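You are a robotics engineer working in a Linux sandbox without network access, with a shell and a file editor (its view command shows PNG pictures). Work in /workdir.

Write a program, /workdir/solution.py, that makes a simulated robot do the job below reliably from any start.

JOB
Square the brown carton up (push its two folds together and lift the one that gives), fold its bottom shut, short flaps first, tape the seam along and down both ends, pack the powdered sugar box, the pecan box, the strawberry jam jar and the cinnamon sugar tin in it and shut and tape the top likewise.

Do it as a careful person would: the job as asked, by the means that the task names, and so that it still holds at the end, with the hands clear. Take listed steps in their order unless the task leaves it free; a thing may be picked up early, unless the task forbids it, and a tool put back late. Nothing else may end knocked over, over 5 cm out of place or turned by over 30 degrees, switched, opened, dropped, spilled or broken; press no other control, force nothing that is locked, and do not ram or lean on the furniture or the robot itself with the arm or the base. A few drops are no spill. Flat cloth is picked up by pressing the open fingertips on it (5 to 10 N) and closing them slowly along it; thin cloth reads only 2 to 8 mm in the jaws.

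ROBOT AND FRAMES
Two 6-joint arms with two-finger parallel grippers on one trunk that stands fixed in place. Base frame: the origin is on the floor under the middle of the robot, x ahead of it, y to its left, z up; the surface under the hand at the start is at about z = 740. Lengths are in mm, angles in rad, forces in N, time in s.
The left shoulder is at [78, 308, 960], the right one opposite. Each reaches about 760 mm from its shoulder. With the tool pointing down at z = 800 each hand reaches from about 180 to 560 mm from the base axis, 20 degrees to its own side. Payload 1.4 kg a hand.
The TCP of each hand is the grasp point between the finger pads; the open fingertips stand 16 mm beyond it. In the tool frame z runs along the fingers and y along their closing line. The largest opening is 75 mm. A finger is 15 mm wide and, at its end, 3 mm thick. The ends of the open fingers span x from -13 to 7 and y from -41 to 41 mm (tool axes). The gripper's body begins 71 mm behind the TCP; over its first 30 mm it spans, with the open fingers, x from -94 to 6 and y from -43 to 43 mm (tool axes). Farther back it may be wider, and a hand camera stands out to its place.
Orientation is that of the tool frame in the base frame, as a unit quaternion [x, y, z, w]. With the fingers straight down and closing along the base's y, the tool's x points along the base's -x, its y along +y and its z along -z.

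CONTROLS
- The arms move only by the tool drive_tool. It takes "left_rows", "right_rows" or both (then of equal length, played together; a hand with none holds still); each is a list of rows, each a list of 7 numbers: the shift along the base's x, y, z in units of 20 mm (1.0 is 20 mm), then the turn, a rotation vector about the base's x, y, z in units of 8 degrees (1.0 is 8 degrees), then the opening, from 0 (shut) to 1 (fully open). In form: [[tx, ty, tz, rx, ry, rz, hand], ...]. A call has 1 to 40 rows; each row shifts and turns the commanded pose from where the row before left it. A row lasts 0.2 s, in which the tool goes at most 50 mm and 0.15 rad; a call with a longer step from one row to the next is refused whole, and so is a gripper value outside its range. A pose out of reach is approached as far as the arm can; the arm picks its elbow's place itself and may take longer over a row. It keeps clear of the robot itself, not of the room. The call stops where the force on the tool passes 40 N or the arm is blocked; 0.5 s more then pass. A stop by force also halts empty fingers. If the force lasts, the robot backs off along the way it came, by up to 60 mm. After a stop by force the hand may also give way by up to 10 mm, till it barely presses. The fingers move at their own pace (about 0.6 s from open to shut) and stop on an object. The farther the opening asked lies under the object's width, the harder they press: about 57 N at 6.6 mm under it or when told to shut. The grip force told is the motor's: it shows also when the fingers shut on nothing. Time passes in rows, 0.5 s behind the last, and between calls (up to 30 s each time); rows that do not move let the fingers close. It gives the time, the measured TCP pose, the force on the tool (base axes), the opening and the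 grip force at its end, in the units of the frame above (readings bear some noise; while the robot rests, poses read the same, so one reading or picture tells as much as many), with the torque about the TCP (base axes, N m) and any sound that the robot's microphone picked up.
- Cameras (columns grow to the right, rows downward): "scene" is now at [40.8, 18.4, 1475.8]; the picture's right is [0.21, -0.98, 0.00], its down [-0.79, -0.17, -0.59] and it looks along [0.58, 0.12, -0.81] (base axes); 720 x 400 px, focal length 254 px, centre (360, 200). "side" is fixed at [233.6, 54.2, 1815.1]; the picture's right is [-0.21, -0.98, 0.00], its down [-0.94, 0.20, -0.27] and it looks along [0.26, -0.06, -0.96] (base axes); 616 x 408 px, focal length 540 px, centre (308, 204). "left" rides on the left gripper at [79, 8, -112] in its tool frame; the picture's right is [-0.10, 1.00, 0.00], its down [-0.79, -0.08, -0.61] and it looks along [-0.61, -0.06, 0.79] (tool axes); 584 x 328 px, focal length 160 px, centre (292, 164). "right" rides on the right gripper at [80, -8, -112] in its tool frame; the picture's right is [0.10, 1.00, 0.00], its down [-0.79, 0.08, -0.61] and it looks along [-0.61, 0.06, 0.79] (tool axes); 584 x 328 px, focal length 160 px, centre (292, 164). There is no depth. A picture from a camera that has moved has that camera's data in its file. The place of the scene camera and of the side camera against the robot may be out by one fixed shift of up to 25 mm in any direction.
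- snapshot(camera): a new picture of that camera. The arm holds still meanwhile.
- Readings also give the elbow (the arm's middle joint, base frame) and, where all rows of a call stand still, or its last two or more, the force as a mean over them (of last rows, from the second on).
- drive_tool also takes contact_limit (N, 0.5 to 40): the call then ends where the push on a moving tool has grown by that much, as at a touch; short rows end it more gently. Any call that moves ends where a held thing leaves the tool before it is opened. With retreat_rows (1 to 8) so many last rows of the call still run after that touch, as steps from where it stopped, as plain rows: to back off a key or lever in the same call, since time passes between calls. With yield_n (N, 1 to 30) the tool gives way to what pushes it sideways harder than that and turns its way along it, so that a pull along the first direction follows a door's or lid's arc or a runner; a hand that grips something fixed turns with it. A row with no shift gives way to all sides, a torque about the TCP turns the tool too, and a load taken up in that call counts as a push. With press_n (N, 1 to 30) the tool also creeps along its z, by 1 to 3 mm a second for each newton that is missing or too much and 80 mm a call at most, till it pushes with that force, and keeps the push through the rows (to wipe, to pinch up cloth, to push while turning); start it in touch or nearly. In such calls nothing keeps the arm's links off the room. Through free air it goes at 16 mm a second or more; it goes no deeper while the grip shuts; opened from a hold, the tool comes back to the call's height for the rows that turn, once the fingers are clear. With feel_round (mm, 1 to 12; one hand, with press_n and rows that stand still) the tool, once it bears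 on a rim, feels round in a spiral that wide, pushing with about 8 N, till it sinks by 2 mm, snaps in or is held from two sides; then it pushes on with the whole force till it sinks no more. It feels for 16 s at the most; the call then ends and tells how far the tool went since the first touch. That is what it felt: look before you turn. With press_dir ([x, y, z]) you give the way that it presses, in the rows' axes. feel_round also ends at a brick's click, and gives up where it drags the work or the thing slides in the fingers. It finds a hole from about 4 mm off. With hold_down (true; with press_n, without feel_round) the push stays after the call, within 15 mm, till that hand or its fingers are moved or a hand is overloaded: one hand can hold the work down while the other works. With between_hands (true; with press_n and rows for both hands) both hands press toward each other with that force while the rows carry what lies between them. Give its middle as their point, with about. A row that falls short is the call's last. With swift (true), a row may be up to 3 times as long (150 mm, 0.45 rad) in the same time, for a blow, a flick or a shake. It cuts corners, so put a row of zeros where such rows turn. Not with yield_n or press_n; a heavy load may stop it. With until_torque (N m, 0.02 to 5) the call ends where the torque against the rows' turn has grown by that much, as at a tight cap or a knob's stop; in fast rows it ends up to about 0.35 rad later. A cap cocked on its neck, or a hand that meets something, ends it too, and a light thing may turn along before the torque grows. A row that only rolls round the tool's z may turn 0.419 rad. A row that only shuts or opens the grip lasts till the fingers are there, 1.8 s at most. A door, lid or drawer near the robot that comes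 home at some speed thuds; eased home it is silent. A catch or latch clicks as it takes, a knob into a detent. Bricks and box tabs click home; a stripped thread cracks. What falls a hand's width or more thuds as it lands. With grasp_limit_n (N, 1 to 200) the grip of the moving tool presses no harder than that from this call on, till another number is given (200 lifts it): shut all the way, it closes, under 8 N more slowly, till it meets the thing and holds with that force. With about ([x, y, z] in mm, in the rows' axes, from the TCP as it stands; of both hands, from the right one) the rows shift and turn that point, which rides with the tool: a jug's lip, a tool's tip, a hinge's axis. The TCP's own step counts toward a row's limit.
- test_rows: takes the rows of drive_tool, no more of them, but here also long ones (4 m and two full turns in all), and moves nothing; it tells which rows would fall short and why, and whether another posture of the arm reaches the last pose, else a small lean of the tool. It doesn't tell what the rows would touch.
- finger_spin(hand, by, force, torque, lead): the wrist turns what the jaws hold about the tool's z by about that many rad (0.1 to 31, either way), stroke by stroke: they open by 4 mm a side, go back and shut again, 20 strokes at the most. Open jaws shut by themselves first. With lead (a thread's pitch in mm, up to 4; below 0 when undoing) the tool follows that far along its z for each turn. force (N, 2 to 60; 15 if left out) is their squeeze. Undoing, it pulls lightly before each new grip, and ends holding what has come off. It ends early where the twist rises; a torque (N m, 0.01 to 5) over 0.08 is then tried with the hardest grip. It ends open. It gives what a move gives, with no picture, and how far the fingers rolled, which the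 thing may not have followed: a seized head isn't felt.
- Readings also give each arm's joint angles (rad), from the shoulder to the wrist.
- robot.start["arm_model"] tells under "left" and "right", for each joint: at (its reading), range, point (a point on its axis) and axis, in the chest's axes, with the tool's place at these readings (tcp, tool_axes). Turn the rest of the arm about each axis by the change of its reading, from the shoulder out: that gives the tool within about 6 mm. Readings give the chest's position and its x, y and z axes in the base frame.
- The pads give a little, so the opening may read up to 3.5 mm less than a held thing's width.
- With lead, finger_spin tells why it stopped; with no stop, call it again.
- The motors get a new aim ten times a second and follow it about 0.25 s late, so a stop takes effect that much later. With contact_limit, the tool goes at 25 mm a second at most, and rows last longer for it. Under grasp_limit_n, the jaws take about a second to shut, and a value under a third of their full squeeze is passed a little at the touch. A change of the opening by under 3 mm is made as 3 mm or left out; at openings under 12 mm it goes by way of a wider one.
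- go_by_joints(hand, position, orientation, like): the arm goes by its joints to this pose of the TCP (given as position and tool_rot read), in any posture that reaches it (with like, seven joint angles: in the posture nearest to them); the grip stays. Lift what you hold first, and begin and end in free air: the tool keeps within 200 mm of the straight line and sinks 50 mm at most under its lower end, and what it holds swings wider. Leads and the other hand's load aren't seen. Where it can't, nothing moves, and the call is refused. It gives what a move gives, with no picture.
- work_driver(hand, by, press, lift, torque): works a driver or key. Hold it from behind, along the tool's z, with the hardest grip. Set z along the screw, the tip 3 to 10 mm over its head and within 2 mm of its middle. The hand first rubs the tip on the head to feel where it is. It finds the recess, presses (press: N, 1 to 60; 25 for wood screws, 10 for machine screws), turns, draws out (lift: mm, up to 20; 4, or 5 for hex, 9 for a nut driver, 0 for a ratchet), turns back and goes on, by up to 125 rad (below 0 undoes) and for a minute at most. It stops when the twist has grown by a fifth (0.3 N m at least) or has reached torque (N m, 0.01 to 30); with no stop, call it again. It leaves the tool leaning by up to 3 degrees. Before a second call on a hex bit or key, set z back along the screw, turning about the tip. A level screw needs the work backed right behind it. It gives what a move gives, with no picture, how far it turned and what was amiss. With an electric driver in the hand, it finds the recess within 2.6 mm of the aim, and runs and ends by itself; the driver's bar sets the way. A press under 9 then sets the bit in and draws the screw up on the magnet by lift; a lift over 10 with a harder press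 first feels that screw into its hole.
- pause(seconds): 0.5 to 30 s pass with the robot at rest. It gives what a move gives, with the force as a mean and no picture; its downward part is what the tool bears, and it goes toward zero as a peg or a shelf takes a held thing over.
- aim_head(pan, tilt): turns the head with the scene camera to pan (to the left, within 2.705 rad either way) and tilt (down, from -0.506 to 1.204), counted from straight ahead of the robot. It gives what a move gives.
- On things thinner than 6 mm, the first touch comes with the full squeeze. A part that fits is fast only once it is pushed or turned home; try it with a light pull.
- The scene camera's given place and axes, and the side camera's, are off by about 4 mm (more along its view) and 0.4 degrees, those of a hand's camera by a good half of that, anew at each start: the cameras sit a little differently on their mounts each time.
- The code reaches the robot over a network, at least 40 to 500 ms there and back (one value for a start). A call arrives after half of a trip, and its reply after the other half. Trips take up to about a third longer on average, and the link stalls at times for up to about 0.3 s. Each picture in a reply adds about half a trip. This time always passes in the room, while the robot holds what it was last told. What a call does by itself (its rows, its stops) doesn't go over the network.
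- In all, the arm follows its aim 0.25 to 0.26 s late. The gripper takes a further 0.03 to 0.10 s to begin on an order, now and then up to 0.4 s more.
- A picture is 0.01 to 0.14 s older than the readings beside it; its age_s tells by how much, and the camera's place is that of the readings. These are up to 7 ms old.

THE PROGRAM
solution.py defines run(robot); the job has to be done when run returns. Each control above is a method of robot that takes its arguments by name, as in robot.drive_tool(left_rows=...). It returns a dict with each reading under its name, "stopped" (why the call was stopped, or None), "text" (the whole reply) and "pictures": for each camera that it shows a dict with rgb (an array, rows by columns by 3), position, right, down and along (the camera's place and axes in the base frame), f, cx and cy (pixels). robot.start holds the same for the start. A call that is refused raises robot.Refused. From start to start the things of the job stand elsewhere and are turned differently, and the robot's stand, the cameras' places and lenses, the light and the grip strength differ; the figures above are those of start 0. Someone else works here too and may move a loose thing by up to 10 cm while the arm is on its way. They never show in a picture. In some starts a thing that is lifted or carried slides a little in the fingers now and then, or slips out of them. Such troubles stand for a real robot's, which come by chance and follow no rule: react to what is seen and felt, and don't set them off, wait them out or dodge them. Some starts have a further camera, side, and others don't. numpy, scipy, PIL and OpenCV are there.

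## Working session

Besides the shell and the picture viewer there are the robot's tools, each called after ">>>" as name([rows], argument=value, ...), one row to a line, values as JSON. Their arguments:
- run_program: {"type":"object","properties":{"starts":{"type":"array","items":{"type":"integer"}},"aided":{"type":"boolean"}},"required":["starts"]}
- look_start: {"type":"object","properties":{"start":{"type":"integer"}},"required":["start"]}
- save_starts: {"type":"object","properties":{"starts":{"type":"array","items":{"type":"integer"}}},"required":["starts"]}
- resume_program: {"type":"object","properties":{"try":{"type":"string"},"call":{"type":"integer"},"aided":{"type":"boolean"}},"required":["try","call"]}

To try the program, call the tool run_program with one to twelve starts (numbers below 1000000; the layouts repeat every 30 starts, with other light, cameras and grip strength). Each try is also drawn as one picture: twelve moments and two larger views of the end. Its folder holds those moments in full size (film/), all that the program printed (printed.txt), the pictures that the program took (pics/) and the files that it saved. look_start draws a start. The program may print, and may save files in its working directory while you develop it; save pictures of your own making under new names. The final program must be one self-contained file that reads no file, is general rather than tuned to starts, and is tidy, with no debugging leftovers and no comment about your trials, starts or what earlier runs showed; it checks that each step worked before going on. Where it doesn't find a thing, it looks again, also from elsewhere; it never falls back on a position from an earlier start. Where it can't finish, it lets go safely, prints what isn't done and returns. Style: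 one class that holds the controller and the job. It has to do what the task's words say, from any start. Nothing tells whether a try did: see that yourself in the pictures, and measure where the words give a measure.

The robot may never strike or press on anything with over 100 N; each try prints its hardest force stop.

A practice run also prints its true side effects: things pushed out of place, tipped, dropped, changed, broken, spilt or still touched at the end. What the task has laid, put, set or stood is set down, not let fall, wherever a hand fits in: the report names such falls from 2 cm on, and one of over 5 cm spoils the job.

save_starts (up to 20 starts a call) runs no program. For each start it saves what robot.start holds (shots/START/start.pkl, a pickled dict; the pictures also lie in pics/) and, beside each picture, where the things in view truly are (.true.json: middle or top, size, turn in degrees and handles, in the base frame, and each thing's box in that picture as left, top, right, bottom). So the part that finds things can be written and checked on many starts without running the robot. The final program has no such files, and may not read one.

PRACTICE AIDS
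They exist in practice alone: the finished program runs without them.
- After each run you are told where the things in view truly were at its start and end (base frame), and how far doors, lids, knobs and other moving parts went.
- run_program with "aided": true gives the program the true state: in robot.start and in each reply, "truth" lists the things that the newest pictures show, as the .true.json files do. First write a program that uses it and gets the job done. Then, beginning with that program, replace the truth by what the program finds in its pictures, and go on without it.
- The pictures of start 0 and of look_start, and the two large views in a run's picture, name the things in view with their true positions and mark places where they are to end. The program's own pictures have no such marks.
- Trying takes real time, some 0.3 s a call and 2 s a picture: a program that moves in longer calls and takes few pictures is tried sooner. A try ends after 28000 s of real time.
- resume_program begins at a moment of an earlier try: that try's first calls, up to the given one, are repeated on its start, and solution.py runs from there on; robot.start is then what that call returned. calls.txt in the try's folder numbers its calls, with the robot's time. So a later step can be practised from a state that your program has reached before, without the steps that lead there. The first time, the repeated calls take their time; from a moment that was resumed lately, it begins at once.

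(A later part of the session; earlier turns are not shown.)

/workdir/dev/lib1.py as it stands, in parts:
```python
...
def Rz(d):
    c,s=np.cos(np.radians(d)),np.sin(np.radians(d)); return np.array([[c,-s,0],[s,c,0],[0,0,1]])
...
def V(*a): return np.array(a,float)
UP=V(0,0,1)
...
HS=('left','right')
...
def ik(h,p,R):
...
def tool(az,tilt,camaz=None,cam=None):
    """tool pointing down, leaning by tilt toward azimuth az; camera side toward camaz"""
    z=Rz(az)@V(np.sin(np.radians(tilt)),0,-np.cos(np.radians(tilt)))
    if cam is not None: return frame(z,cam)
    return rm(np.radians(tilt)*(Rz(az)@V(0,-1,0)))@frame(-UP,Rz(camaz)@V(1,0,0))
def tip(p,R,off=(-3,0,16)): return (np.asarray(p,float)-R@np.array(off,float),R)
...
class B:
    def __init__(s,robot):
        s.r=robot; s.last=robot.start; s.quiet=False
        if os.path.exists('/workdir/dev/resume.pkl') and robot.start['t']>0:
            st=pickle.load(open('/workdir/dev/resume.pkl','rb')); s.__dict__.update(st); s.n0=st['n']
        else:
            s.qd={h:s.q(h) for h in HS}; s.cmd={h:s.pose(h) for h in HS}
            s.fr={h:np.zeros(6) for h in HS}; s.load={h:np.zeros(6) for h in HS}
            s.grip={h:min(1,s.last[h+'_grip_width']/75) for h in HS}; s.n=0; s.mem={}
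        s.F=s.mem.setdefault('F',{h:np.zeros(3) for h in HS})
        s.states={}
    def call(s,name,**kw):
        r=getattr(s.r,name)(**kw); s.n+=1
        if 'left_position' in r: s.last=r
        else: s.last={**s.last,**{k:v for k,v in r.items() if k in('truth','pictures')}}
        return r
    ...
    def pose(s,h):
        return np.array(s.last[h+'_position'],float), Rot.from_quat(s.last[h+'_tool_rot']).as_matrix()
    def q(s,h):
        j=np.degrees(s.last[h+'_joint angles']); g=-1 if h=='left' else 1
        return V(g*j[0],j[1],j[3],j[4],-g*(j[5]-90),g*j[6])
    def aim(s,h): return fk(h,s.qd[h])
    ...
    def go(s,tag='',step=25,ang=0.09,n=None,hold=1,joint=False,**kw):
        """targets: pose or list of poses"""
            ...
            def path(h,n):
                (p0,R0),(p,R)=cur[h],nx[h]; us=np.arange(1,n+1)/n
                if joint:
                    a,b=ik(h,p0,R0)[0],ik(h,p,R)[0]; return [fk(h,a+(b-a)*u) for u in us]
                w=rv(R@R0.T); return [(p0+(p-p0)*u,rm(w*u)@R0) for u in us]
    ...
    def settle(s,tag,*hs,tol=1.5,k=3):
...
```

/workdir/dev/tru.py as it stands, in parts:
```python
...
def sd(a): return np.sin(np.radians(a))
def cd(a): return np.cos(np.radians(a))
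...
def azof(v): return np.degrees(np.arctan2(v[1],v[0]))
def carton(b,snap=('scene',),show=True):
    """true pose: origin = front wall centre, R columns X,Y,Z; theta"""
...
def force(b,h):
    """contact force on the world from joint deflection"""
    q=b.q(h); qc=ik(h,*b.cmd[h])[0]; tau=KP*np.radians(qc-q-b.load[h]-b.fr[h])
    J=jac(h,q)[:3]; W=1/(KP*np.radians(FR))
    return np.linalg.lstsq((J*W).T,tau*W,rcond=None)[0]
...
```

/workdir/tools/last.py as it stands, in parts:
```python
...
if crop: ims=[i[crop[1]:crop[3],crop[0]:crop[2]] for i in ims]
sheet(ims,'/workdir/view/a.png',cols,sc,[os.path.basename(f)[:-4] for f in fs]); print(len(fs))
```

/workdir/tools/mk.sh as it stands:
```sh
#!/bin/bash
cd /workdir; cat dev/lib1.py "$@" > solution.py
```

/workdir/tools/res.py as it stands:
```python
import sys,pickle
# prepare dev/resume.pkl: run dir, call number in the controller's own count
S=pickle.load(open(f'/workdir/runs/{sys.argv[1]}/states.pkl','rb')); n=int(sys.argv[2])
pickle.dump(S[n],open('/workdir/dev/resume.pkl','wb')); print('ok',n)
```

>>> resume_program(try="runs/041_start0", call=113, aided=true)

```text
start 0: the program ran to its end; ended at 257 s after 26 calls; force stops 0; side effects: brunch carton right bottom is still touched; brunch carton front bottom is still touched; picture: runs/042_start0/film.png
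truly, at the start (base frame, mm): brown carton middle [454.0, -240.0, 742.0], turned -102.0 degrees; powdered sugar box middle [575.0, 171.0, 762.0], turned -152.0 degrees; brown carton inside top [405.0, -230.0, 813.0], turned -102.0 degrees; pecan box middle [491.0, 125.0, 760.0], turned -152.0 degrees; strawberry jam jar middle [622.0, 85.0, 766.0], turned -152.0 degrees; cinnamon sugar tin middle [538.0, 39.0, 764.0], turned -152.0 degrees; brown carton front bottom flap middle [364.0, -221.0, 742.0], turned to 0.0 degrees (shut 90.0, open 0.0); brown carton left bottom flap middle [374.0, -193.0, 748.0], turned to 0.0 degrees (shut 90.0, open 0.0); brown carton back bottom flap middle [335.0, -358.0, 751.0], turned to 0.0 degrees (shut 90.0, open 0.0); brown carton left wall middle [460.0, -211.0, 748.0], turned to 2.0 degrees (shut 90.0, open 0.0); brown carton back wall middle [424.0, -377.0, 751.0], turned to 178.0 degrees (shut 90.0, open 0.0); brown carton left top flap middle [545.0, -229.0, 748.0], turned to 0.0 degrees (shut 90.0, open 0.0); brown carton front top flap middle [543.0, -260.0, 742.0], turned to 0.0 degrees (shut 90.0, open 0.0); yellow napkin middle [486.0, 499.0, 764.0], its own corners [[453.0, 529.0, 741.0], [474.0, 381.0, 745.0], [515.0, 525.0, 799.0], [494.0, 623.0, 729.0]], 22% lying open; brown carton back top flap middle [514.0, -396.0, 751.0], turned to 0.0 degrees (shut 90.0, open 0.0); red tape gun middle [509.0, -581.0, 769.0], turned 13.0 degrees
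truly, at the end (base frame, mm): brown carton middle [380.0, -246.0, 866.0], turned -64.0 degrees; powdered sugar box middle [575.0, 171.0, 762.0], turned -152.0 degrees; brown carton inside top [444.0, -215.0, 916.0], turned -64.0 degrees; pecan box middle [491.0, 125.0, 760.0], turned -152.0 degrees; strawberry jam jar middle [622.0, 85.0, 766.0], turned -152.0 degrees; cinnamon sugar tin middle [538.0, 39.0, 764.0], turned -152.0 degrees; brown carton right bottom flap middle [474.0, -284.0, 951.0], turned to 22.6 degrees (shut 90.0, open 0.0); brown carton front bottom flap middle [378.0, -247.0, 958.0], turned to -2.2 degrees (shut 90.0, open 0.0); brown carton left bottom flap middle [393.0, -112.0, 954.0], turned to 0.0 degrees (shut 90.0, open 0.0); brown carton right wall middle [483.0, -295.0, 867.0], turned to 100.6 degrees (shut 90.0, open 0.0); brown carton back bottom flap middle [495.0, -161.0, 958.0], turned to 0.6 degrees (shut 90.0, open 0.0); brown carton left wall middle [393.0, -112.0, 867.0], turned to 100.6 degrees (shut 90.0, open 0.0); brown carton back wall middle [496.0, -161.0, 867.0], turned to 79.4 degrees (shut 90.0, open 0.0); brown carton right top flap middle [482.0, -295.0, 779.0], turned to 0.2 degrees (shut 90.0, open 0.0); brown carton front top flap middle [380.0, -246.0, 775.0], turned to 0.4 degrees (shut 90.0, open 0.0); brown carton left top flap middle [393.0, -112.0, 779.0], turned to -0.0 degrees (shut 90.0, open 0.0)
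truly, parts that move: brown carton front bottom flap turns from 90 (shut) to 0 (open) degrees: 0 at the start, -2.4 to 0.4 on the way, -2.2 at the end; brown carton left bottom flap turns from 90 (shut) to 0 (open) degrees: 0 at the start, 0 to 0 on the way, 0 at the end; brown carton back bottom flap turns from 90 (shut) to 0 (open) degrees: 0 at the start, 0 to 0.7 on the way, 0.6 at the end; brown carton left wall turns from 90 (shut) to 0 (open) degrees: 2 at the start, 2 to 100.6 on the way, 100.6 at the end; brown carton back wall turns from 90 (shut) to 0 (open) degrees: 178 at the start, 79.4 to 178 on the way, 79.4 at the end; brown carton left top flap turns from 90 (shut) to 0 (open) degrees: 0 at the start, 0 to 0 on the way, -0 at the end; brown carton front top flap turns from 90 (shut) to 0 (open) degrees: 0 at the start, 0 to 1 on the way, 0.4 at the end; brown carton back top flap turns from 90 (shut) to 0 (open) degrees: 0 at the start, 0 to 0.6 on the way, 0.6 at the end
   ~#114 th 83 c [ 446.  -223.7  867.5] Xaz -64 up [  -0. -100.    1.] fB=-2 res1 
[18, 19, 21, 25, 29, 33, 36, 39, 41]
      e [-0.5 -0.2 -0.5] F [ 0.  -0.   0.2]
   ~#119 th 83 c [ 446.6 -224.1  867. ] Xaz -65 up [   0. -100.    1.] fB=-2 res0 
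      e [ 4.3 -6.  -7.2] F [-0.6  1.5  3.5]
   ~#121 th 87 c [ 445. -219.  867.] Xaz -64 up [   0. -100.    1.] fB=-2 rB=5 res0 
      e [  8.3 -12.2  -3.3] F [-0.9  2.9  2.5]
   ~#123 th 87 c [ 445.  -218.6  866.9] Xaz -65 up [  -0. -100.    1.] fB=-2 rB=12 res1 
      e [ 10.8 -15.5   4.3] F [-0.9  3.3 -0.5]
   ~#125 th 89 c [ 444.2 -216.1  866.7] Xaz -65 up [  -0. -100.    1.] fB=-2 rB=21 res1 
      e [ 14.8 -22.1  11.2] F [-1.1  4.6 -2.8]
   ~#127 th 93 c [ 442.6 -212.   866.3] Xaz -65 up [  -0. -100.   -0.] fB=-2 rB=26 res1 
      e [ 20.  -27.4  16.9] F [-1.5  5.6 -4.4]
   ~#129 th 93 c [ 442.6 -212.   866.3] Xaz -65 up [  -0. -100.   -0.] fB=-2 rB=30 res1 
      e [ 0.4 -1.6  0.8] F [ 0.4  0.2 -0.3]
   ~#131 th 89 c [ 444.9 -216.   866.3] Xaz -64 up [   0. -100.    0.] fB=-2 rB=12 res1 
      e [ 22.6 -32.   22.9] F [-1.1  6.2 -6.8]
   ~#133 th 89 c [ 445.  -216.   866.3] Xaz -64 up [  -0. -100.   -0.] fB=-2 rB=32 res0 
      e [ 20.7 -24.3  26.7] F [ 0.1  4.  -9.6]
   ~#135 th 89 c [ 445.  -216.   866.3] Xaz -64 up [  -0. -100.   -0.] fB=-2 rB=32 res0 
      e [ 18.9 -18.7  27.5] F [  0.8   2.6 -10.5]
   ~#137 th 90 c [ 445.  -215.3  866.3] Xaz -64 up [   0. -100.   -0.] fB=-2 rB=32 res0 
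      e [ 12.2 -10.5  -0.6] F [-1.8  2.4  1.3]
   ~#139 th 101 c [ 437.8 -203.5  866.6] Xaz -64 up [  -0. -100.    0.] fB=-2 rB=23 res1
```

```bash
cd /workdir
cat > dev/e15.py <<'EOF'
def run(robot):
    b=B(robot); b.quiet=True
    O,C,th,c=carton(b); az=azof(C[:,0]); C=Rz(az); c=V(*c[:2],0); zh=918; X=C[:,0]
    P=lambda *x: c+C@V(*x)
    def rep():
        p,R=b.pose('right'); t=C.T@(p+R@V(-3,0,16)-c)-V(98,0,zh); F=C.T@force(b,'right'); a=np.degrees(np.arctan2(-t[0],t[2]))%360; r=np.hypot(t[0],t[2])
        print(f'      a {a:.0f} r {r:.0f} y {t[1]:.0f} F',F,f'T {F[2]*t[0]-F[0]*t[2]:.0f}'); carton(b)
    y=-35; b.mem['atright']=V(-3,0,16)
    def face(a,r=58,out=0):
        return tip(P(98-r*sd(a)+(4+out)*cd(a),y,zh+r*cd(a)+(4+out)*sd(a)),tool(0,max(2,12-a/10),camaz=az-90))
    def ff(a,T): return -(X*cd(a)+UP*sd(a))*T/58
    p,R=b.aim('right'); b.go('back',right=(p+X*25,R),gr=0)
    b.go('pre',right=face(0,58,40)); b.settle('s','right'); b.go('a',right=face(0),step=8)
    for a in (15,30,45,60,75,90): b.go('a',right=face(a),fr=ff(a,min(300,60+5*a)),step=4); rep()
    b.go('a',right=face(70),fr=ff(70,100),step=4); rep()
    b.go('a',right=face(45),fr=(0,0,0),step=4); rep()
    b.go('a',right=face(20),step=4); rep()
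    b.go('a',right=face(45),step=6)
    for a in (65,90,105,120,135,150): b.go('a',right=face(a),fr=ff(a,min(300,60+5*(a-45))),step=4); rep()
    b.go('a',right=face(120),fr=ff(120,100),step=4); rep()
    b.go('a',right=face(90),fr=(0,0,0),step=4); rep()
    b.go('a',right=face(60),step=4); rep()
EOF
tools/mk.sh dev/tru.py dev/e15.py; python3 tools/res.py 041_start0 113
```

```text
ok 113
```

>>> resume_program(try="runs/041_start0", call=113, aided=true)

```text
start 0: the program ran to its end; ended at 273 s after 43 calls; force stops 0; side effects: brunch carton front bottom is still touched; picture: runs/043_start0/film.png
truly, at the start (base frame, mm): brown carton middle [454.0, -240.0, 742.0], turned -102.0 degrees; powdered sugar box middle [575.0, 171.0, 762.0], turned -152.0 degrees; brown carton inside top [405.0, -230.0, 813.0], turned -102.0 degrees; pecan box middle [491.0, 125.0, 760.0], turned -152.0 degrees; strawberry jam jar middle [622.0, 85.0, 766.0], turned -152.0 degrees; cinnamon sugar tin middle [538.0, 39.0, 764.0], turned -152.0 degrees; brown carton front bottom flap middle [364.0, -221.0, 742.0], turned to 0.0 degrees (shut 90.0, open 0.0); brown carton left bottom flap middle [374.0, -193.0, 748.0], turned to 0.0 degrees (shut 90.0, open 0.0); brown carton back bottom flap middle [335.0, -358.0, 751.0], turned to 0.0 degrees (shut 90.0, open 0.0); brown carton left wall middle [460.0, -211.0, 748.0], turned to 2.0 degrees (shut 90.0, open 0.0); brown carton back wall middle [424.0, -377.0, 751.0], turned to 178.0 degrees (shut 90.0, open 0.0); brown carton left top flap middle [545.0, -229.0, 748.0], turned to 0.0 degrees (shut 90.0, open 0.0); brown carton front top flap middle [543.0, -260.0, 742.0], turned to 0.0 degrees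 (shut 90.0, open 0.0); yellow napkin middle [486.0, 499.0, 764.0], its own corners [[453.0, 529.0, 741.0], [474.0, 381.0, 745.0], [515.0, 525.0, 799.0], [494.0, 623.0, 729.0]], 22% lying open; brown carton back top flap middle [514.0, -396.0, 751.0], turned to 0.0 degrees (shut 90.0, open 0.0); red tape gun middle [509.0, -581.0, 769.0], turned 13.0 degrees
truly, at the end (base frame, mm): brown carton middle [380.0, -247.0, 866.0], turned -64.0 degrees; powdered sugar box middle [575.0, 171.0, 762.0], turned -152.0 degrees; brown carton inside top [445.0, -216.0, 916.0], turned -64.0 degrees; pecan box middle [491.0, 125.0, 760.0], turned -152.0 degrees; strawberry jam jar middle [622.0, 85.0, 766.0], turned -152.0 degrees; cinnamon sugar tin middle [538.0, 39.0, 764.0], turned -152.0 degrees; brown carton front bottom flap middle [379.0, -247.0, 958.0], turned to -2.3 degrees (shut 90.0, open 0.0); brown carton right bottom flap middle [476.0, -278.0, 914.0], turned to 97.1 degrees (shut 90.0, open 0.0); brown carton left bottom flap middle [403.0, -127.0, 954.0], turned to 0.0 degrees (shut 90.0, open 0.0); brown carton right wall middle [490.0, -310.0, 866.0], turned to 87.2 degrees (shut 90.0, open 0.0); brown carton back bottom flap middle [512.0, -191.0, 958.0], turned to 0.6 degrees (shut 90.0, open 0.0); brown carton left wall middle [403.0, -127.0, 866.0], turned to 87.2 degrees (shut 90.0, open 0.0); brown carton back wall middle [512.0, -191.0, 866.0], turned to 92.8 degrees (shut 90.0, open 0.0); brown carton right top flap middle [490.0, -310.0, 779.0], turned to 0.2 degrees (shut 90.0, open 0.0); brown carton front top flap middle [380.0, -246.0, 775.0], turned to 0.6 degrees (shut 90.0, open 0.0); brown carton left top flap middle [403.0, -127.0, 779.0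], turned to -0.0 degrees (shut 90.0, open 0.0)
truly, parts that move: brown carton front bottom flap turns from 90 (shut) to 0 (open) degrees: 0 at the start, -2.6 to 0 on the way, -2.3 at the end; brown carton left bottom flap turns from 90 (shut) to 0 (open) degrees: 0 at the start, 0 to 0 on the way, 0 at the end; brown carton back bottom flap turns from 90 (shut) to 0 (open) degrees: 0 at the start, 0 to 0.7 on the way, 0.6 at the end; brown carton left wall turns from 90 (shut) to 0 (open) degrees: 2 at the start, 2 to 96.7 on the way, 87.2 at the end; brown carton back wall turns from 90 (shut) to 0 (open) degrees: 178 at the start, 83.3 to 178 on the way, 92.8 at the end; brown carton left top flap turns from 90 (shut) to 0 (open) degrees: 0 at the start, 0 to 0 on the way, -0 at the end; brown carton front top flap turns from 90 (shut) to 0 (open) degrees: 0 at the start, 0 to 1 on the way, 0.6 at the end; brown carton back top flap turns from 90 (shut) to 0 (open) degrees: 0 at the start, 0 to 0.4 on the way, 0.4 at the end
5] Xaz -64 up [  -0. -100.    1.] fB=-2 res1 
      a 13 r 50 y -36 F [-2.8  0.3  3. ] T 102
   ~#121 th 91 c [ 443.2 -214.9  866.9] Xaz -65 up [   0. -100.    1.] fB=-2 rB=10 res1 
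      a 22 r 51 y -36 F [-4.8  0.5  0.6] T 213
   ~#123 th 96 c [ 441.  -208.5  866.5] Xaz -64 up [   0. -100.    0.] fB=-2 rB=15 res0 
      a 42 r 51 y -37 F [-4.7  0.3 -1. ] T 214
   ~#125 th 96 c [ 440.9 -208.5  866.4] Xaz -64 up [   0. -100.    0.] fB=-2 rB=36 res1 
      a 49 r 51 y -36 F [-4.6  0.6 -4.6] T 331
   ~#127 th 96 c [ 440.9 -208.5  866.3] Xaz -64 up [   0. -100.    0.] fB=-2 rB=43 res1 
      a 51 r 45 y -35 F [-4.8  0.7 -7.7] T 403
   ~#129 th 96 c [ 441.  -208.5  866.3] Xaz -64 up [   0. -100.   -0.] fB=-2 rB=44 res0 
      a 56 r 33 y -32 F [-4.9  0.7 -9.7] T 352
   ~#131 th 96 c [ 441.  -208.5  866.3] Xaz -64 up [   0. -100.   -0.] fB=-3 rB=44 res0 
      a 50 r 36 y -33 F [-5.5  0.2 -1.4] T 165
   ~#133 th 96 c [ 441.  -208.5  866.3] Xaz -64 up [   0. -100.   -0.] fB=-3 rB=44 res0 
      a 33 r 46 y -35 F [-2.7  0.2  1.7] T 59
   ~#135 th 97 c [ 440.5 -207.7  866.3] Xaz -64 up [   0. -100.   -0.] fB=-2 rB=30 res1 
      a 18 r 52 y -35 F [-0.1  0.4  2.6] T -36
   ~#137 th 90 c [ 445.  -215.5  866.3] Xaz -64 up [  -0. -100.   -0.] fB=-2 rB=23 res0 
      a 55 r 49 y -38 F [-3.4  0.8 -2.1] T 178
   ~#140 th 90 c [ 445.  -215.5  866.3] Xaz -64 up [  -0. -100.   -0.] fB=-2 rB=52 res0 
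      a 89 r 50 y -38 F [-1.6  0.6 -3.7] T 190
   ~#142 th 90 c [ 445.  -215.5  866.3] Xaz -64 up [   0. -100.    0.] fB=-2 rB=90 res0 
      a 106 r 49 y -38 F [-0.5  0.9 -3.4] T 154
   ~#144 th 90 c [ 445.  -215.5  866.3] Xaz -64 up [   0. -100.    0.] fB=-2 rB=109 res0 
      a 123 r 50 y -38 F [ 0.7  1.  -3.1] T 147
   ~#146 th 90 c [ 445.  -215.5  866.3] Xaz -64 up [   0. -100.    0.] fB=-2 rB=128 res0 
      a 141 r 54 y -35 F [ 2.   0.2 -1.8] T 141
   ~#148 th 85 c [ 447.  -220.   866.3] Xaz -64 up [   0. -100.   -0.] fB=-2 rB=144 res0 
      a 157 r 58 y -36 F [2.8 0.4 0.1] T 147
   ~#150 th 85 c [ 447.  -220.3  866.3] Xaz -64 up [   0. -100.   -0.] fB=-2 rB=160 res1 
      a 126 r 60 y -35 F [0.  0.5 2.9] T -139
   ~#152 th 86 c [ 446.6 -219.5  866.3] Xaz -65 up [   0. -100.    0.] fB=-2 rB=133 res1 
      a 94 r 56 y -36 F [-0.5  0.6  3.6] T -203
   ~#154 th 87 c [ 446.1 -218.5  866.3] Xaz -64 up [   0. -100.    0.] fB=-2 rB=98 res1 
      a 62 r 53 y -35 F [-0.4  0.6  3.6] T -158
   ~#156 th 87 c [ 446.3 -218.9  866.3] Xaz -65 up [   0. -100.    0.] fB=-2 rB=97 res1
```

```bash
cd /workdir
cat > dev/e16.py <<'EOF'
def run(robot):
    b=B(robot); b.quiet=True
    O,C,th,c=carton(b); az=azof(C[:,0]); C=Rz(az); c=V(*c[:2],0); zh=918; X=C[:,0]
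    P=lambda *x: c+C@V(*x)
    S={'left':-1,'right':1}; OFF={'left':V(3,0,16),'right':V(-3,0,16)}; YY={'left':-15,'right':-30}
    def rep():
        o=''
        for h,s in S.items():
            p,R=b.pose(h); t=C.T@(p+R@OFF[h]-c)-V(s*98+YY[h]/np.tan(np.radians(th))*0,0,zh); F=C.T@force(b,h); a=(np.degrees(np.arctan2(-s*t[0],t[2]))+90)%360-90; r=np.hypot(t[0],t[2])
            o+=f'   {h[0]} a {a:.0f} r {r:.0f} y {t[1]:.0f} F {F}'
        print('   ',o); carton(b)
    for h in HS: b.mem['at'+h]=OFF[h]
    def face(h,a,r=58,out=0):
        R=tool(0,np.interp(a,[0,100],[12,2]),camaz=az-90) if h=='right' else tool(az,np.interp(a,[0,60,120],[45,36,27]),camaz=az+180)
        return tip(P(S[h]*(98-r*sd(a)+(4+out)*cd(a)),YY[h],zh+r*cd(a)+(4+out)*sd(a)),R,OFF[h])
    def ff(h,a,T): return -(S[h]*X*cd(a)+UP*sd(a))*T/58
    for h in HS: print([round(ik(h,*face(h,s))[1]) for s in range(0,170,20)])
    def both(a,T=0,**k): return dict(left=face('left',min(a,152),**k),right=face('right',a,**k),fl=ff('left',min(a,152),T),fr=ff('right',a,T))
    b.go('up',left=(b.aim('left')[0]+UP*50,None),gl=1,gr=0)
    p,R=face('left',0,out=60); pr,Rr=face('right',0,out=60)
    b.go('pre',left=(p+UP*70,R),right=(pr+X*30,Rr),joint=True)
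    b.go('pre',**both(0,out=25)); b.settle('s','left','right'); b.go('a',**both(0),step=6); rep()
    for a in (15,30,45,60,75,90,110,130,150,160): b.go('a',**both(a,min(220,100+3*a)),step=4); rep()
    b.go('a',**both(125,50),step=6); b.go('a',**both(90),step=6); b.go('a',**both(55),step=6); rep()
EOF
tools/mk.sh dev/tru.py dev/e16.py; python3 tools/res.py 038_start0 102
```

```text
ok 102
```

>>> resume_program(try="runs/038_start0", call=102, aided=true)

```text
start 0: the program ran to its end; ended at 247 s after 33 calls; force stops 0; side effects: brunch carton left bottom is still touched; brunch carton back bottom is still touched; brunch carton right bottom is still touched; brunch carton front bottom is still touched; picture: runs/044_start0/film.png
truly, at the start (base frame, mm): brown carton middle [454.0, -240.0, 742.0], turned -102.0 degrees; powdered sugar box middle [575.0, 171.0, 762.0], turned -152.0 degrees; brown carton inside top [405.0, -230.0, 813.0], turned -102.0 degrees; pecan box middle [491.0, 125.0, 760.0], turned -152.0 degrees; strawberry jam jar middle [622.0, 85.0, 766.0], turned -152.0 degrees; cinnamon sugar tin middle [538.0, 39.0, 764.0], turned -152.0 degrees; brown carton front bottom flap middle [364.0, -221.0, 742.0], turned to 0.0 degrees (shut 90.0, open 0.0); brown carton left bottom flap middle [374.0, -193.0, 748.0], turned to 0.0 degrees (shut 90.0, open 0.0); brown carton back bottom flap middle [335.0, -358.0, 751.0], turned to 0.0 degrees (shut 90.0, open 0.0); brown carton left wall middle [460.0, -211.0, 748.0], turned to 2.0 degrees (shut 90.0, open 0.0); brown carton back wall middle [424.0, -377.0, 751.0], turned to 178.0 degrees (shut 90.0, open 0.0); brown carton left top flap middle [545.0, -229.0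, 748.0], turned to 0.0 degrees (shut 90.0, open 0.0); brown carton front top flap middle [543.0, -260.0, 742.0], turned to 0.0 degrees (shut 90.0, open 0.0); yellow napkin middle [486.0, 499.0, 764.0], its own corners [[453.0, 529.0, 741.0], [474.0, 381.0, 745.0], [515.0, 525.0, 799.0], [494.0, 623.0, 729.0]], 22% lying open; brown carton back top flap middle [514.0, -396.0, 751.0], turned to 0.0 degrees (shut 90.0, open 0.0); red tape gun middle [509.0, -581.0, 769.0], turned 13.0 degrees
truly, at the end (base frame, mm): brown carton middle [378.0, -269.0, 867.0], turned -32.0 degrees; powdered sugar box middle [575.0, 171.0, 762.0], turned -152.0 degrees; brown carton inside top [416.0, -208.0, 916.0], turned -32.0 degrees; pecan box middle [491.0, 125.0, 760.0], turned -152.0 degrees; strawberry jam jar middle [622.0, 85.0, 766.0], turned -152.0 degrees; cinnamon sugar tin middle [538.0, 39.0, 764.0], turned -152.0 degrees; brown carton left bottom flap middle [360.0, -189.0, 953.0], turned to 11.7 degrees (shut 90.0, open 0.0); brown carton right bottom flap middle [521.0, -277.0, 950.0], turned to 27.2 degrees (shut 90.0, open 0.0); brown carton front bottom flap middle [376.0, -271.0, 958.0], turned to -4.3 degrees (shut 90.0, open 0.0); brown carton left wall middle [357.0, -183.0, 866.0], turned to 57.0 degrees (shut 90.0, open 0.0); brown carton back bottom flap middle [511.0, -199.0, 957.0], turned to -14.0 degrees (shut 90.0, open 0.0); brown carton right wall middle [528.0, -292.0, 867.0], turned to 57.0 degrees (shut 90.0, open 0.0); brown carton back wall middle [507.0, -206.0, 867.0], turned to 123.0 degrees (shut 90.0, open 0.0); brown carton left top flap middle [357.0, -183.0, 779.0], turned to -0.0 degrees (shut 90.0, open 0.0); brown carton front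 top flap middle [378.0, -269.0, 775.0], turned to 0.4 degrees (shut 90.0, open 0.0); brown carton right top flap middle [528.0, -292.0, 779.0], turned to 0.2 degrees (shut 90.0, open 0.0)
truly, parts that move: brown carton front bottom flap turns from 90 (shut) to 0 (open) degrees: 0 at the start, -8.1 to 0.4 on the way, -4.3 at the end; brown carton left bottom flap turns from 90 (shut) to 0 (open) degrees: 0 at the start, 0 to 19.2 on the way, 11.7 at the end; brown carton back bottom flap turns from 90 (shut) to 0 (open) degrees: 0 at the start, -15.9 to 0.7 on the way, -14 at the end; brown carton left wall turns from 90 (shut) to 0 (open) degrees: 2 at the start, 2 to 82.4 on the way, 57 at the end; brown carton back wall turns from 90 (shut) to 0 (open) degrees: 178 at the start, 97.6 to 178 on the way, 123 at the end; brown carton left top flap turns from 90 (shut) to 0 (open) degrees: 0 at the start, 0 to 0 on the way, -0 at the end; brown carton front top flap turns from 90 (shut) to 0 (open) degrees: 0 at the start, 0 to 2.1 on the way, 0.4 at the end; brown carton back top flap turns from 90 (shut) to 0 (open) degrees: 0 at the start, 0 to 2.4 on the way, 2 at the end
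.] bB=-4 fB=-2 lB=14 rB=20 fT=2 res0 
       l a 20 r 33 y -22 F [ 6.7  0.7 -3.4]   r a 25 r 55 y -28 F [-5.6 -0.2 -4.2]
   ~#117 th 70 c [ 424.  -243.5  866.3] Xaz -48 up [   0. -100.   -0.] bB=-10 fB=-2 lB=14 rB=31 fT=2 res0 
   !! unreachable a left [ 400.6 -180.7  965.2] [-53.8  63.6  14.7  65.9  -4.8   6.6] -9.026469638213245
       l a 55 r 16 y -25 F [ 6.6  1.1 -6.2]   r a 27 r 50 y -23 F [-6.1 -0.4 -6.9]
   ~#119 th 70 c [ 428.8 -247.7  866.3] Xaz -46 up [   0. -100.   -0.] bB=-14 fB=-3 lB=15 rB=39 res1 
   !! unreachable a left [ 404.1 -187.2  951.8] [-54.   65.8  13.8  67.   -4.4   6.6] -20.428097082329316
       l a 85 r 11 y -25 F [ 6.   1.  -9.5]   r a 30 r 46 y -22 F [ -5.6   0.1 -10.7]
   ~#121 th 70 c [ 429.  -247.5  866.3] Xaz -46 up [   0. -100.   -0.] bB=-15 fB=-4 lB=18 rB=42 res1 
   !! unreachable a left [ 405.8 -190.4  937.2] [-54.2  67.4  13.8  67.6  -4.1   6.7] -27.398896569942565
       l a 96 r 11 y -26 F [  6.2   1.1 -12.2]   r a 30 r 39 y -22 F [ -5.2   0.4 -13.7]
   ~#123 th 70 c [ 429.  -247.5  866.3] Xaz -46 up [   0. -100.   -0.] bB=-16 fB=-4 lB=19 rB=43 res1 
   !! unreachable a left [ 405.1 -189.2  917.4] [-54.3  69.3  13.8  68.6  -3.7   6.8] -31.564250620441328
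       l a 102 r 11 y -26 F [  5.5   1.1 -16. ]   r a 18 r 21 y -20 F [ -5.    1.  -14.6]
   ~#125 th 70 c [ 429.  -247.5  866.3] Xaz -46 up [   0. -100.   -0.] bB=-16 fB=-4 lB=19 rB=43 res1 
   !! unreachable a left [ 401.2 -181.7  899.4] [-54.2  70.9  13.8  68.6  -3.5   6.9] -23.89920790743662
       l a 108 r 11 y -24 F [  5.1   1.  -18.7]   r a 255 r 14 y -16 F [-6.8  0.3 -9.9]
   ~#127 th 70 c [ 430.  -246.5  866.3] Xaz -46 up [  -0. -100.    0.] bB=-15 fB=-4 lB=19 rB=33 bT=2 res1 
       l a 102 r 10 y -21 F [  6.7   1.4 -15.2]   r a 240 r 22 y -14 F [ -3.    0.1 -12.6]
   ~#129 th 70 c [ 430.  -246.5  866.3] Xaz -46 up [  -0. -100.    0.] bB=-15 fB=-4 lB=19 rB=33 bT=2 res1 
       l a 102 r 10 y -21 F [  6.5   1.3 -15.5]   r a 240 r 23 y -14 F [ -0.5   0.3 -14.6]
   ~#131 th 70 c [ 430.5 -246.5  866.3] Xaz -46 up [   0. -100.    0.] bB=-15 fB=-4 lB=18 rB=32 bT=2 res1 
   !! unreachable a left [ 402.5 -184.2  903.6] [-54.3  70.6  13.8  68.9  -3.5   6.9] -27.914031989599778
   !! unreachable a left [ 405.8 -190.4  937.2] [-54.2  67.4  13.8  67.6  -4.1   6.7] -27.398896569942565
       l a 41 r 34 y -25 F [11.8  2.2  3. ]   r a 26 r 46 y -25 F [-4.3 -0.4 -2.7]
   ~#135 th 57 c [ 442.5 -237.5  866.6] Xaz -32 up [   0. -100.   -0.] bB=-14 fB=-4 lB=12 rB=27 res1
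```

```bash
cd /workdir
cat > /tmp/lay.py <<'EOF'
import sys,json,glob,pickle,numpy as np,cv2
sys.path.insert(0,'/workdir/dev')
from lib1 import *
ims=[]
for s in range(30):
    st=pickle.load(open(f'/workdir/shots/{s}/start.pkl','rb')); P=st['pictures']['scene']
    xs=np.arange(800,120,-2.5); ys=np.arange(350,-750,-2.5); Xg,Yg=np.meshgrid(xs,ys,indexing='ij')
    D=np.stack([Xg,Yg,np.full_like(Xg,742)],-1)-np.array(P['position']); z=D@np.array(P['along'])
    u=P['cx']+P['f']*(D@np.array(P['right']))/z; v=P['cy']+P['f']*(D@np.array(P['down']))/z
    im=cv2.remap(np.array(P['rgb'])[...,::-1].copy(),u.astype('f4'),v.astype('f4'),cv2.INTER_LINEAR)
    px=lambda x,y:(int((350-y)/2.5),int((800-x)/2.5))
    for c,az,col in (((440,-240),-60,(0,255,0)),((385,-190),-60,(255,255,0))):
        Q=[V(*c,0)+Rz(az)@V(a*104,b*74,0) for a,b in((1,1),(1,-1),(-1,-1),(-1,1))]
        cv2.polylines(im,[np.array([px(*q[:2]) for q in Q])],True,col,1)
    cv2.putText(im,str(s),(4,16),0,0.6,(0,255,255),2); ims.append(im[:, 40:400])
rows=[np.hstack(ims[i:i+5]) for i in range(0,30,5)]
cv2.imwrite('/workdir/view/a.png',np.vstack(rows))
EOF
python3 /tmp/lay.py
```

```text
(no output)
```

View /workdir/view/a.png

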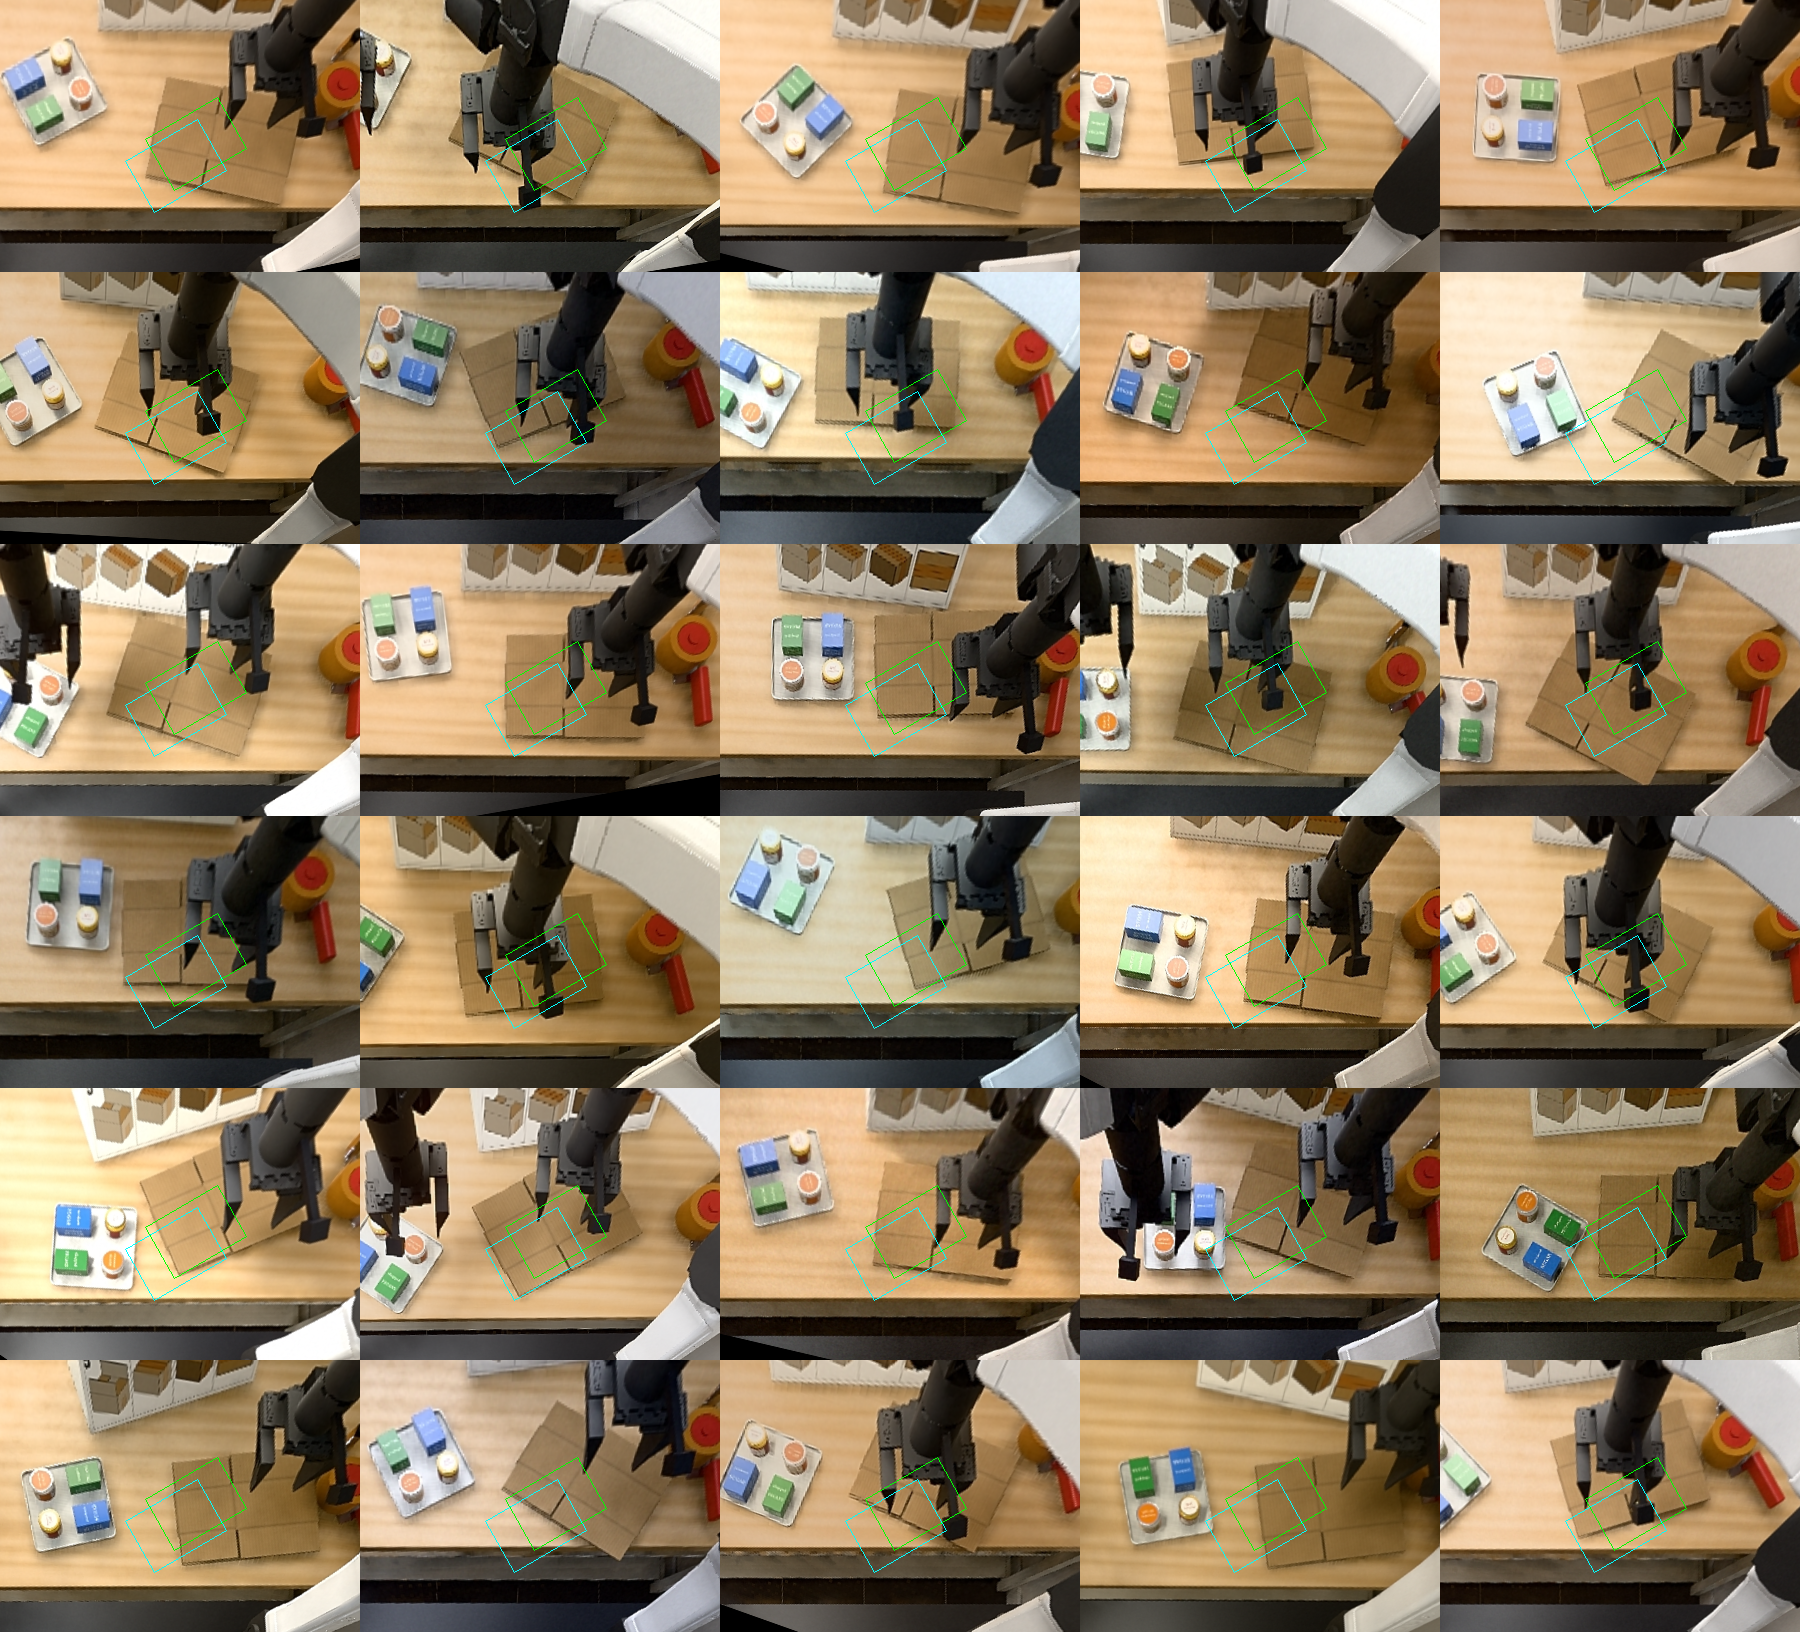

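```bash
cd /workdir && cat > dev/e17.py <<'EOF'
def run(robot):
    b=B(robot); b.quiet=True
    G={}
    def loc():
        O,C,th,c=carton(b); G.update(az=azof(C[:,0]),c=V(*c[:2],0)); G['C']=Rz(G['az'])
    loc(); zh=918
    P=lambda *x: G['c']+G['C']@V(*x); D=lambda *x: G['C']@V(*x)
    def rep(*hs):
        print('      ',*[f"{h[0]} e {G['C'].T@(b.pose(h)[0]-b.aim(h)[0])} F {G['C'].T@force(b,h)}" for h in hs]); carton(b)
    az=G['az']
    # right pinch
    RP=tool(az+180,20,camaz=az+180); pin=P(60,-72,979)
    b.go('up',right=(P(70,-60,1025),tool(0,20,camaz=az-90)),gr=0.6)
    b.go('o',right=(pin+UP*42,RP)); b.settle('s','right'); b.go('dn',right=(pin,RP),step=8); b.go('g',gr=0,n=4)
    b.go('open',gl=0.6,n=3); p,R=b.aim('left'); b.go('out',left=(p+UP*45-D(30,0,0),R),gl=0.8); loc(); az=G['az']
    OL=V(3,0,16); b.mem['atleft']=OL
    def faceL(a,r=58,out=0):
        return tip(P(-(98-r*sd(a)+(4+out)*cd(a)),0,zh+r*cd(a)+(4+out)*sd(a)),tool(az,np.interp(a,[0,60,120],[52,48,43]),camaz=az+180),OL)
    def ff(s,a,T): return -(s*D(1,0,0)*cd(a)+UP*sd(a))*T/58
    print([round(ik('left',*faceL(s))[1]) for s in range(0,140,20)])
    p,R=faceL(0,out=50); b.go('pre',left=[(p+UP*50,R),faceL(0,out=25)],gl=1); b.settle('s','left'); b.go('a',left=faceL(0),step=6); rep('left')
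    for a in (20,45,70,95,120): b.go('a',left=faceL(a),fl=ff(-1,a,min(200,100+3*a)),fr=ff(1,a,min(200,100+3*a))*V(1,1,0),step=4); rep('left','right')
    b.go('a',left=[faceL(80),faceL(40)],fl=(0,0,0),fr=(0,0,0),step=8); rep('left')
    RB=tool(az,52,camaz=az+180)
    b.go('back',left=[tip(P(-140,0,965),RB,OL),tip(P(-125,0,860),RB,OL)]); b.settle('s','left')
    b.go('open',gr=0.6,n=3); b.go('up',right=(b.aim('right')[0]+UP*45,None),gr=1); loc(); az=G['az']
    b.go('in',left=tip(P(-106,0,860),RB,OL),step=6)
    OR=V(-3,0,16)+V(0,39,0)
    def faceR(a,r=58,out=0):
        return tip(P(-(98-r*sd(a)+(3+out)*cd(a)),-35,zh+r*cd(a)+(3+out)*sd(a)),tool(0,np.interp(a,[30,120],[14,2]),camaz=az-90),OR)
    b.mem['atright']=OR; print(faceR(90)[1][:,1],D(1,0,0),[round(ik('right',*faceR(s))[1]) for s in range(30,170,20)])
    p,R=faceR(45); b.go('o',right=[(p+UP*55,tool(10,25,camaz=az-90)),(p+UP*15,R)]); b.settle('s','right'); rep('right')
    for a in (70,95,120,140,160): b.go('a',right=faceR(a),fr=ff(-1,a,np.clip(4*(a-55),0,200)),step=4); rep('left','right')
    b.go('a',right=[faceR(125),faceR(90),faceR(55)],fr=(0,0,0),step=8); rep('right')
EOF
tools/mk.sh dev/tru.py dev/e17.py; python3 tools/res.py 043_start0 156
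```

```text
ok 156
```

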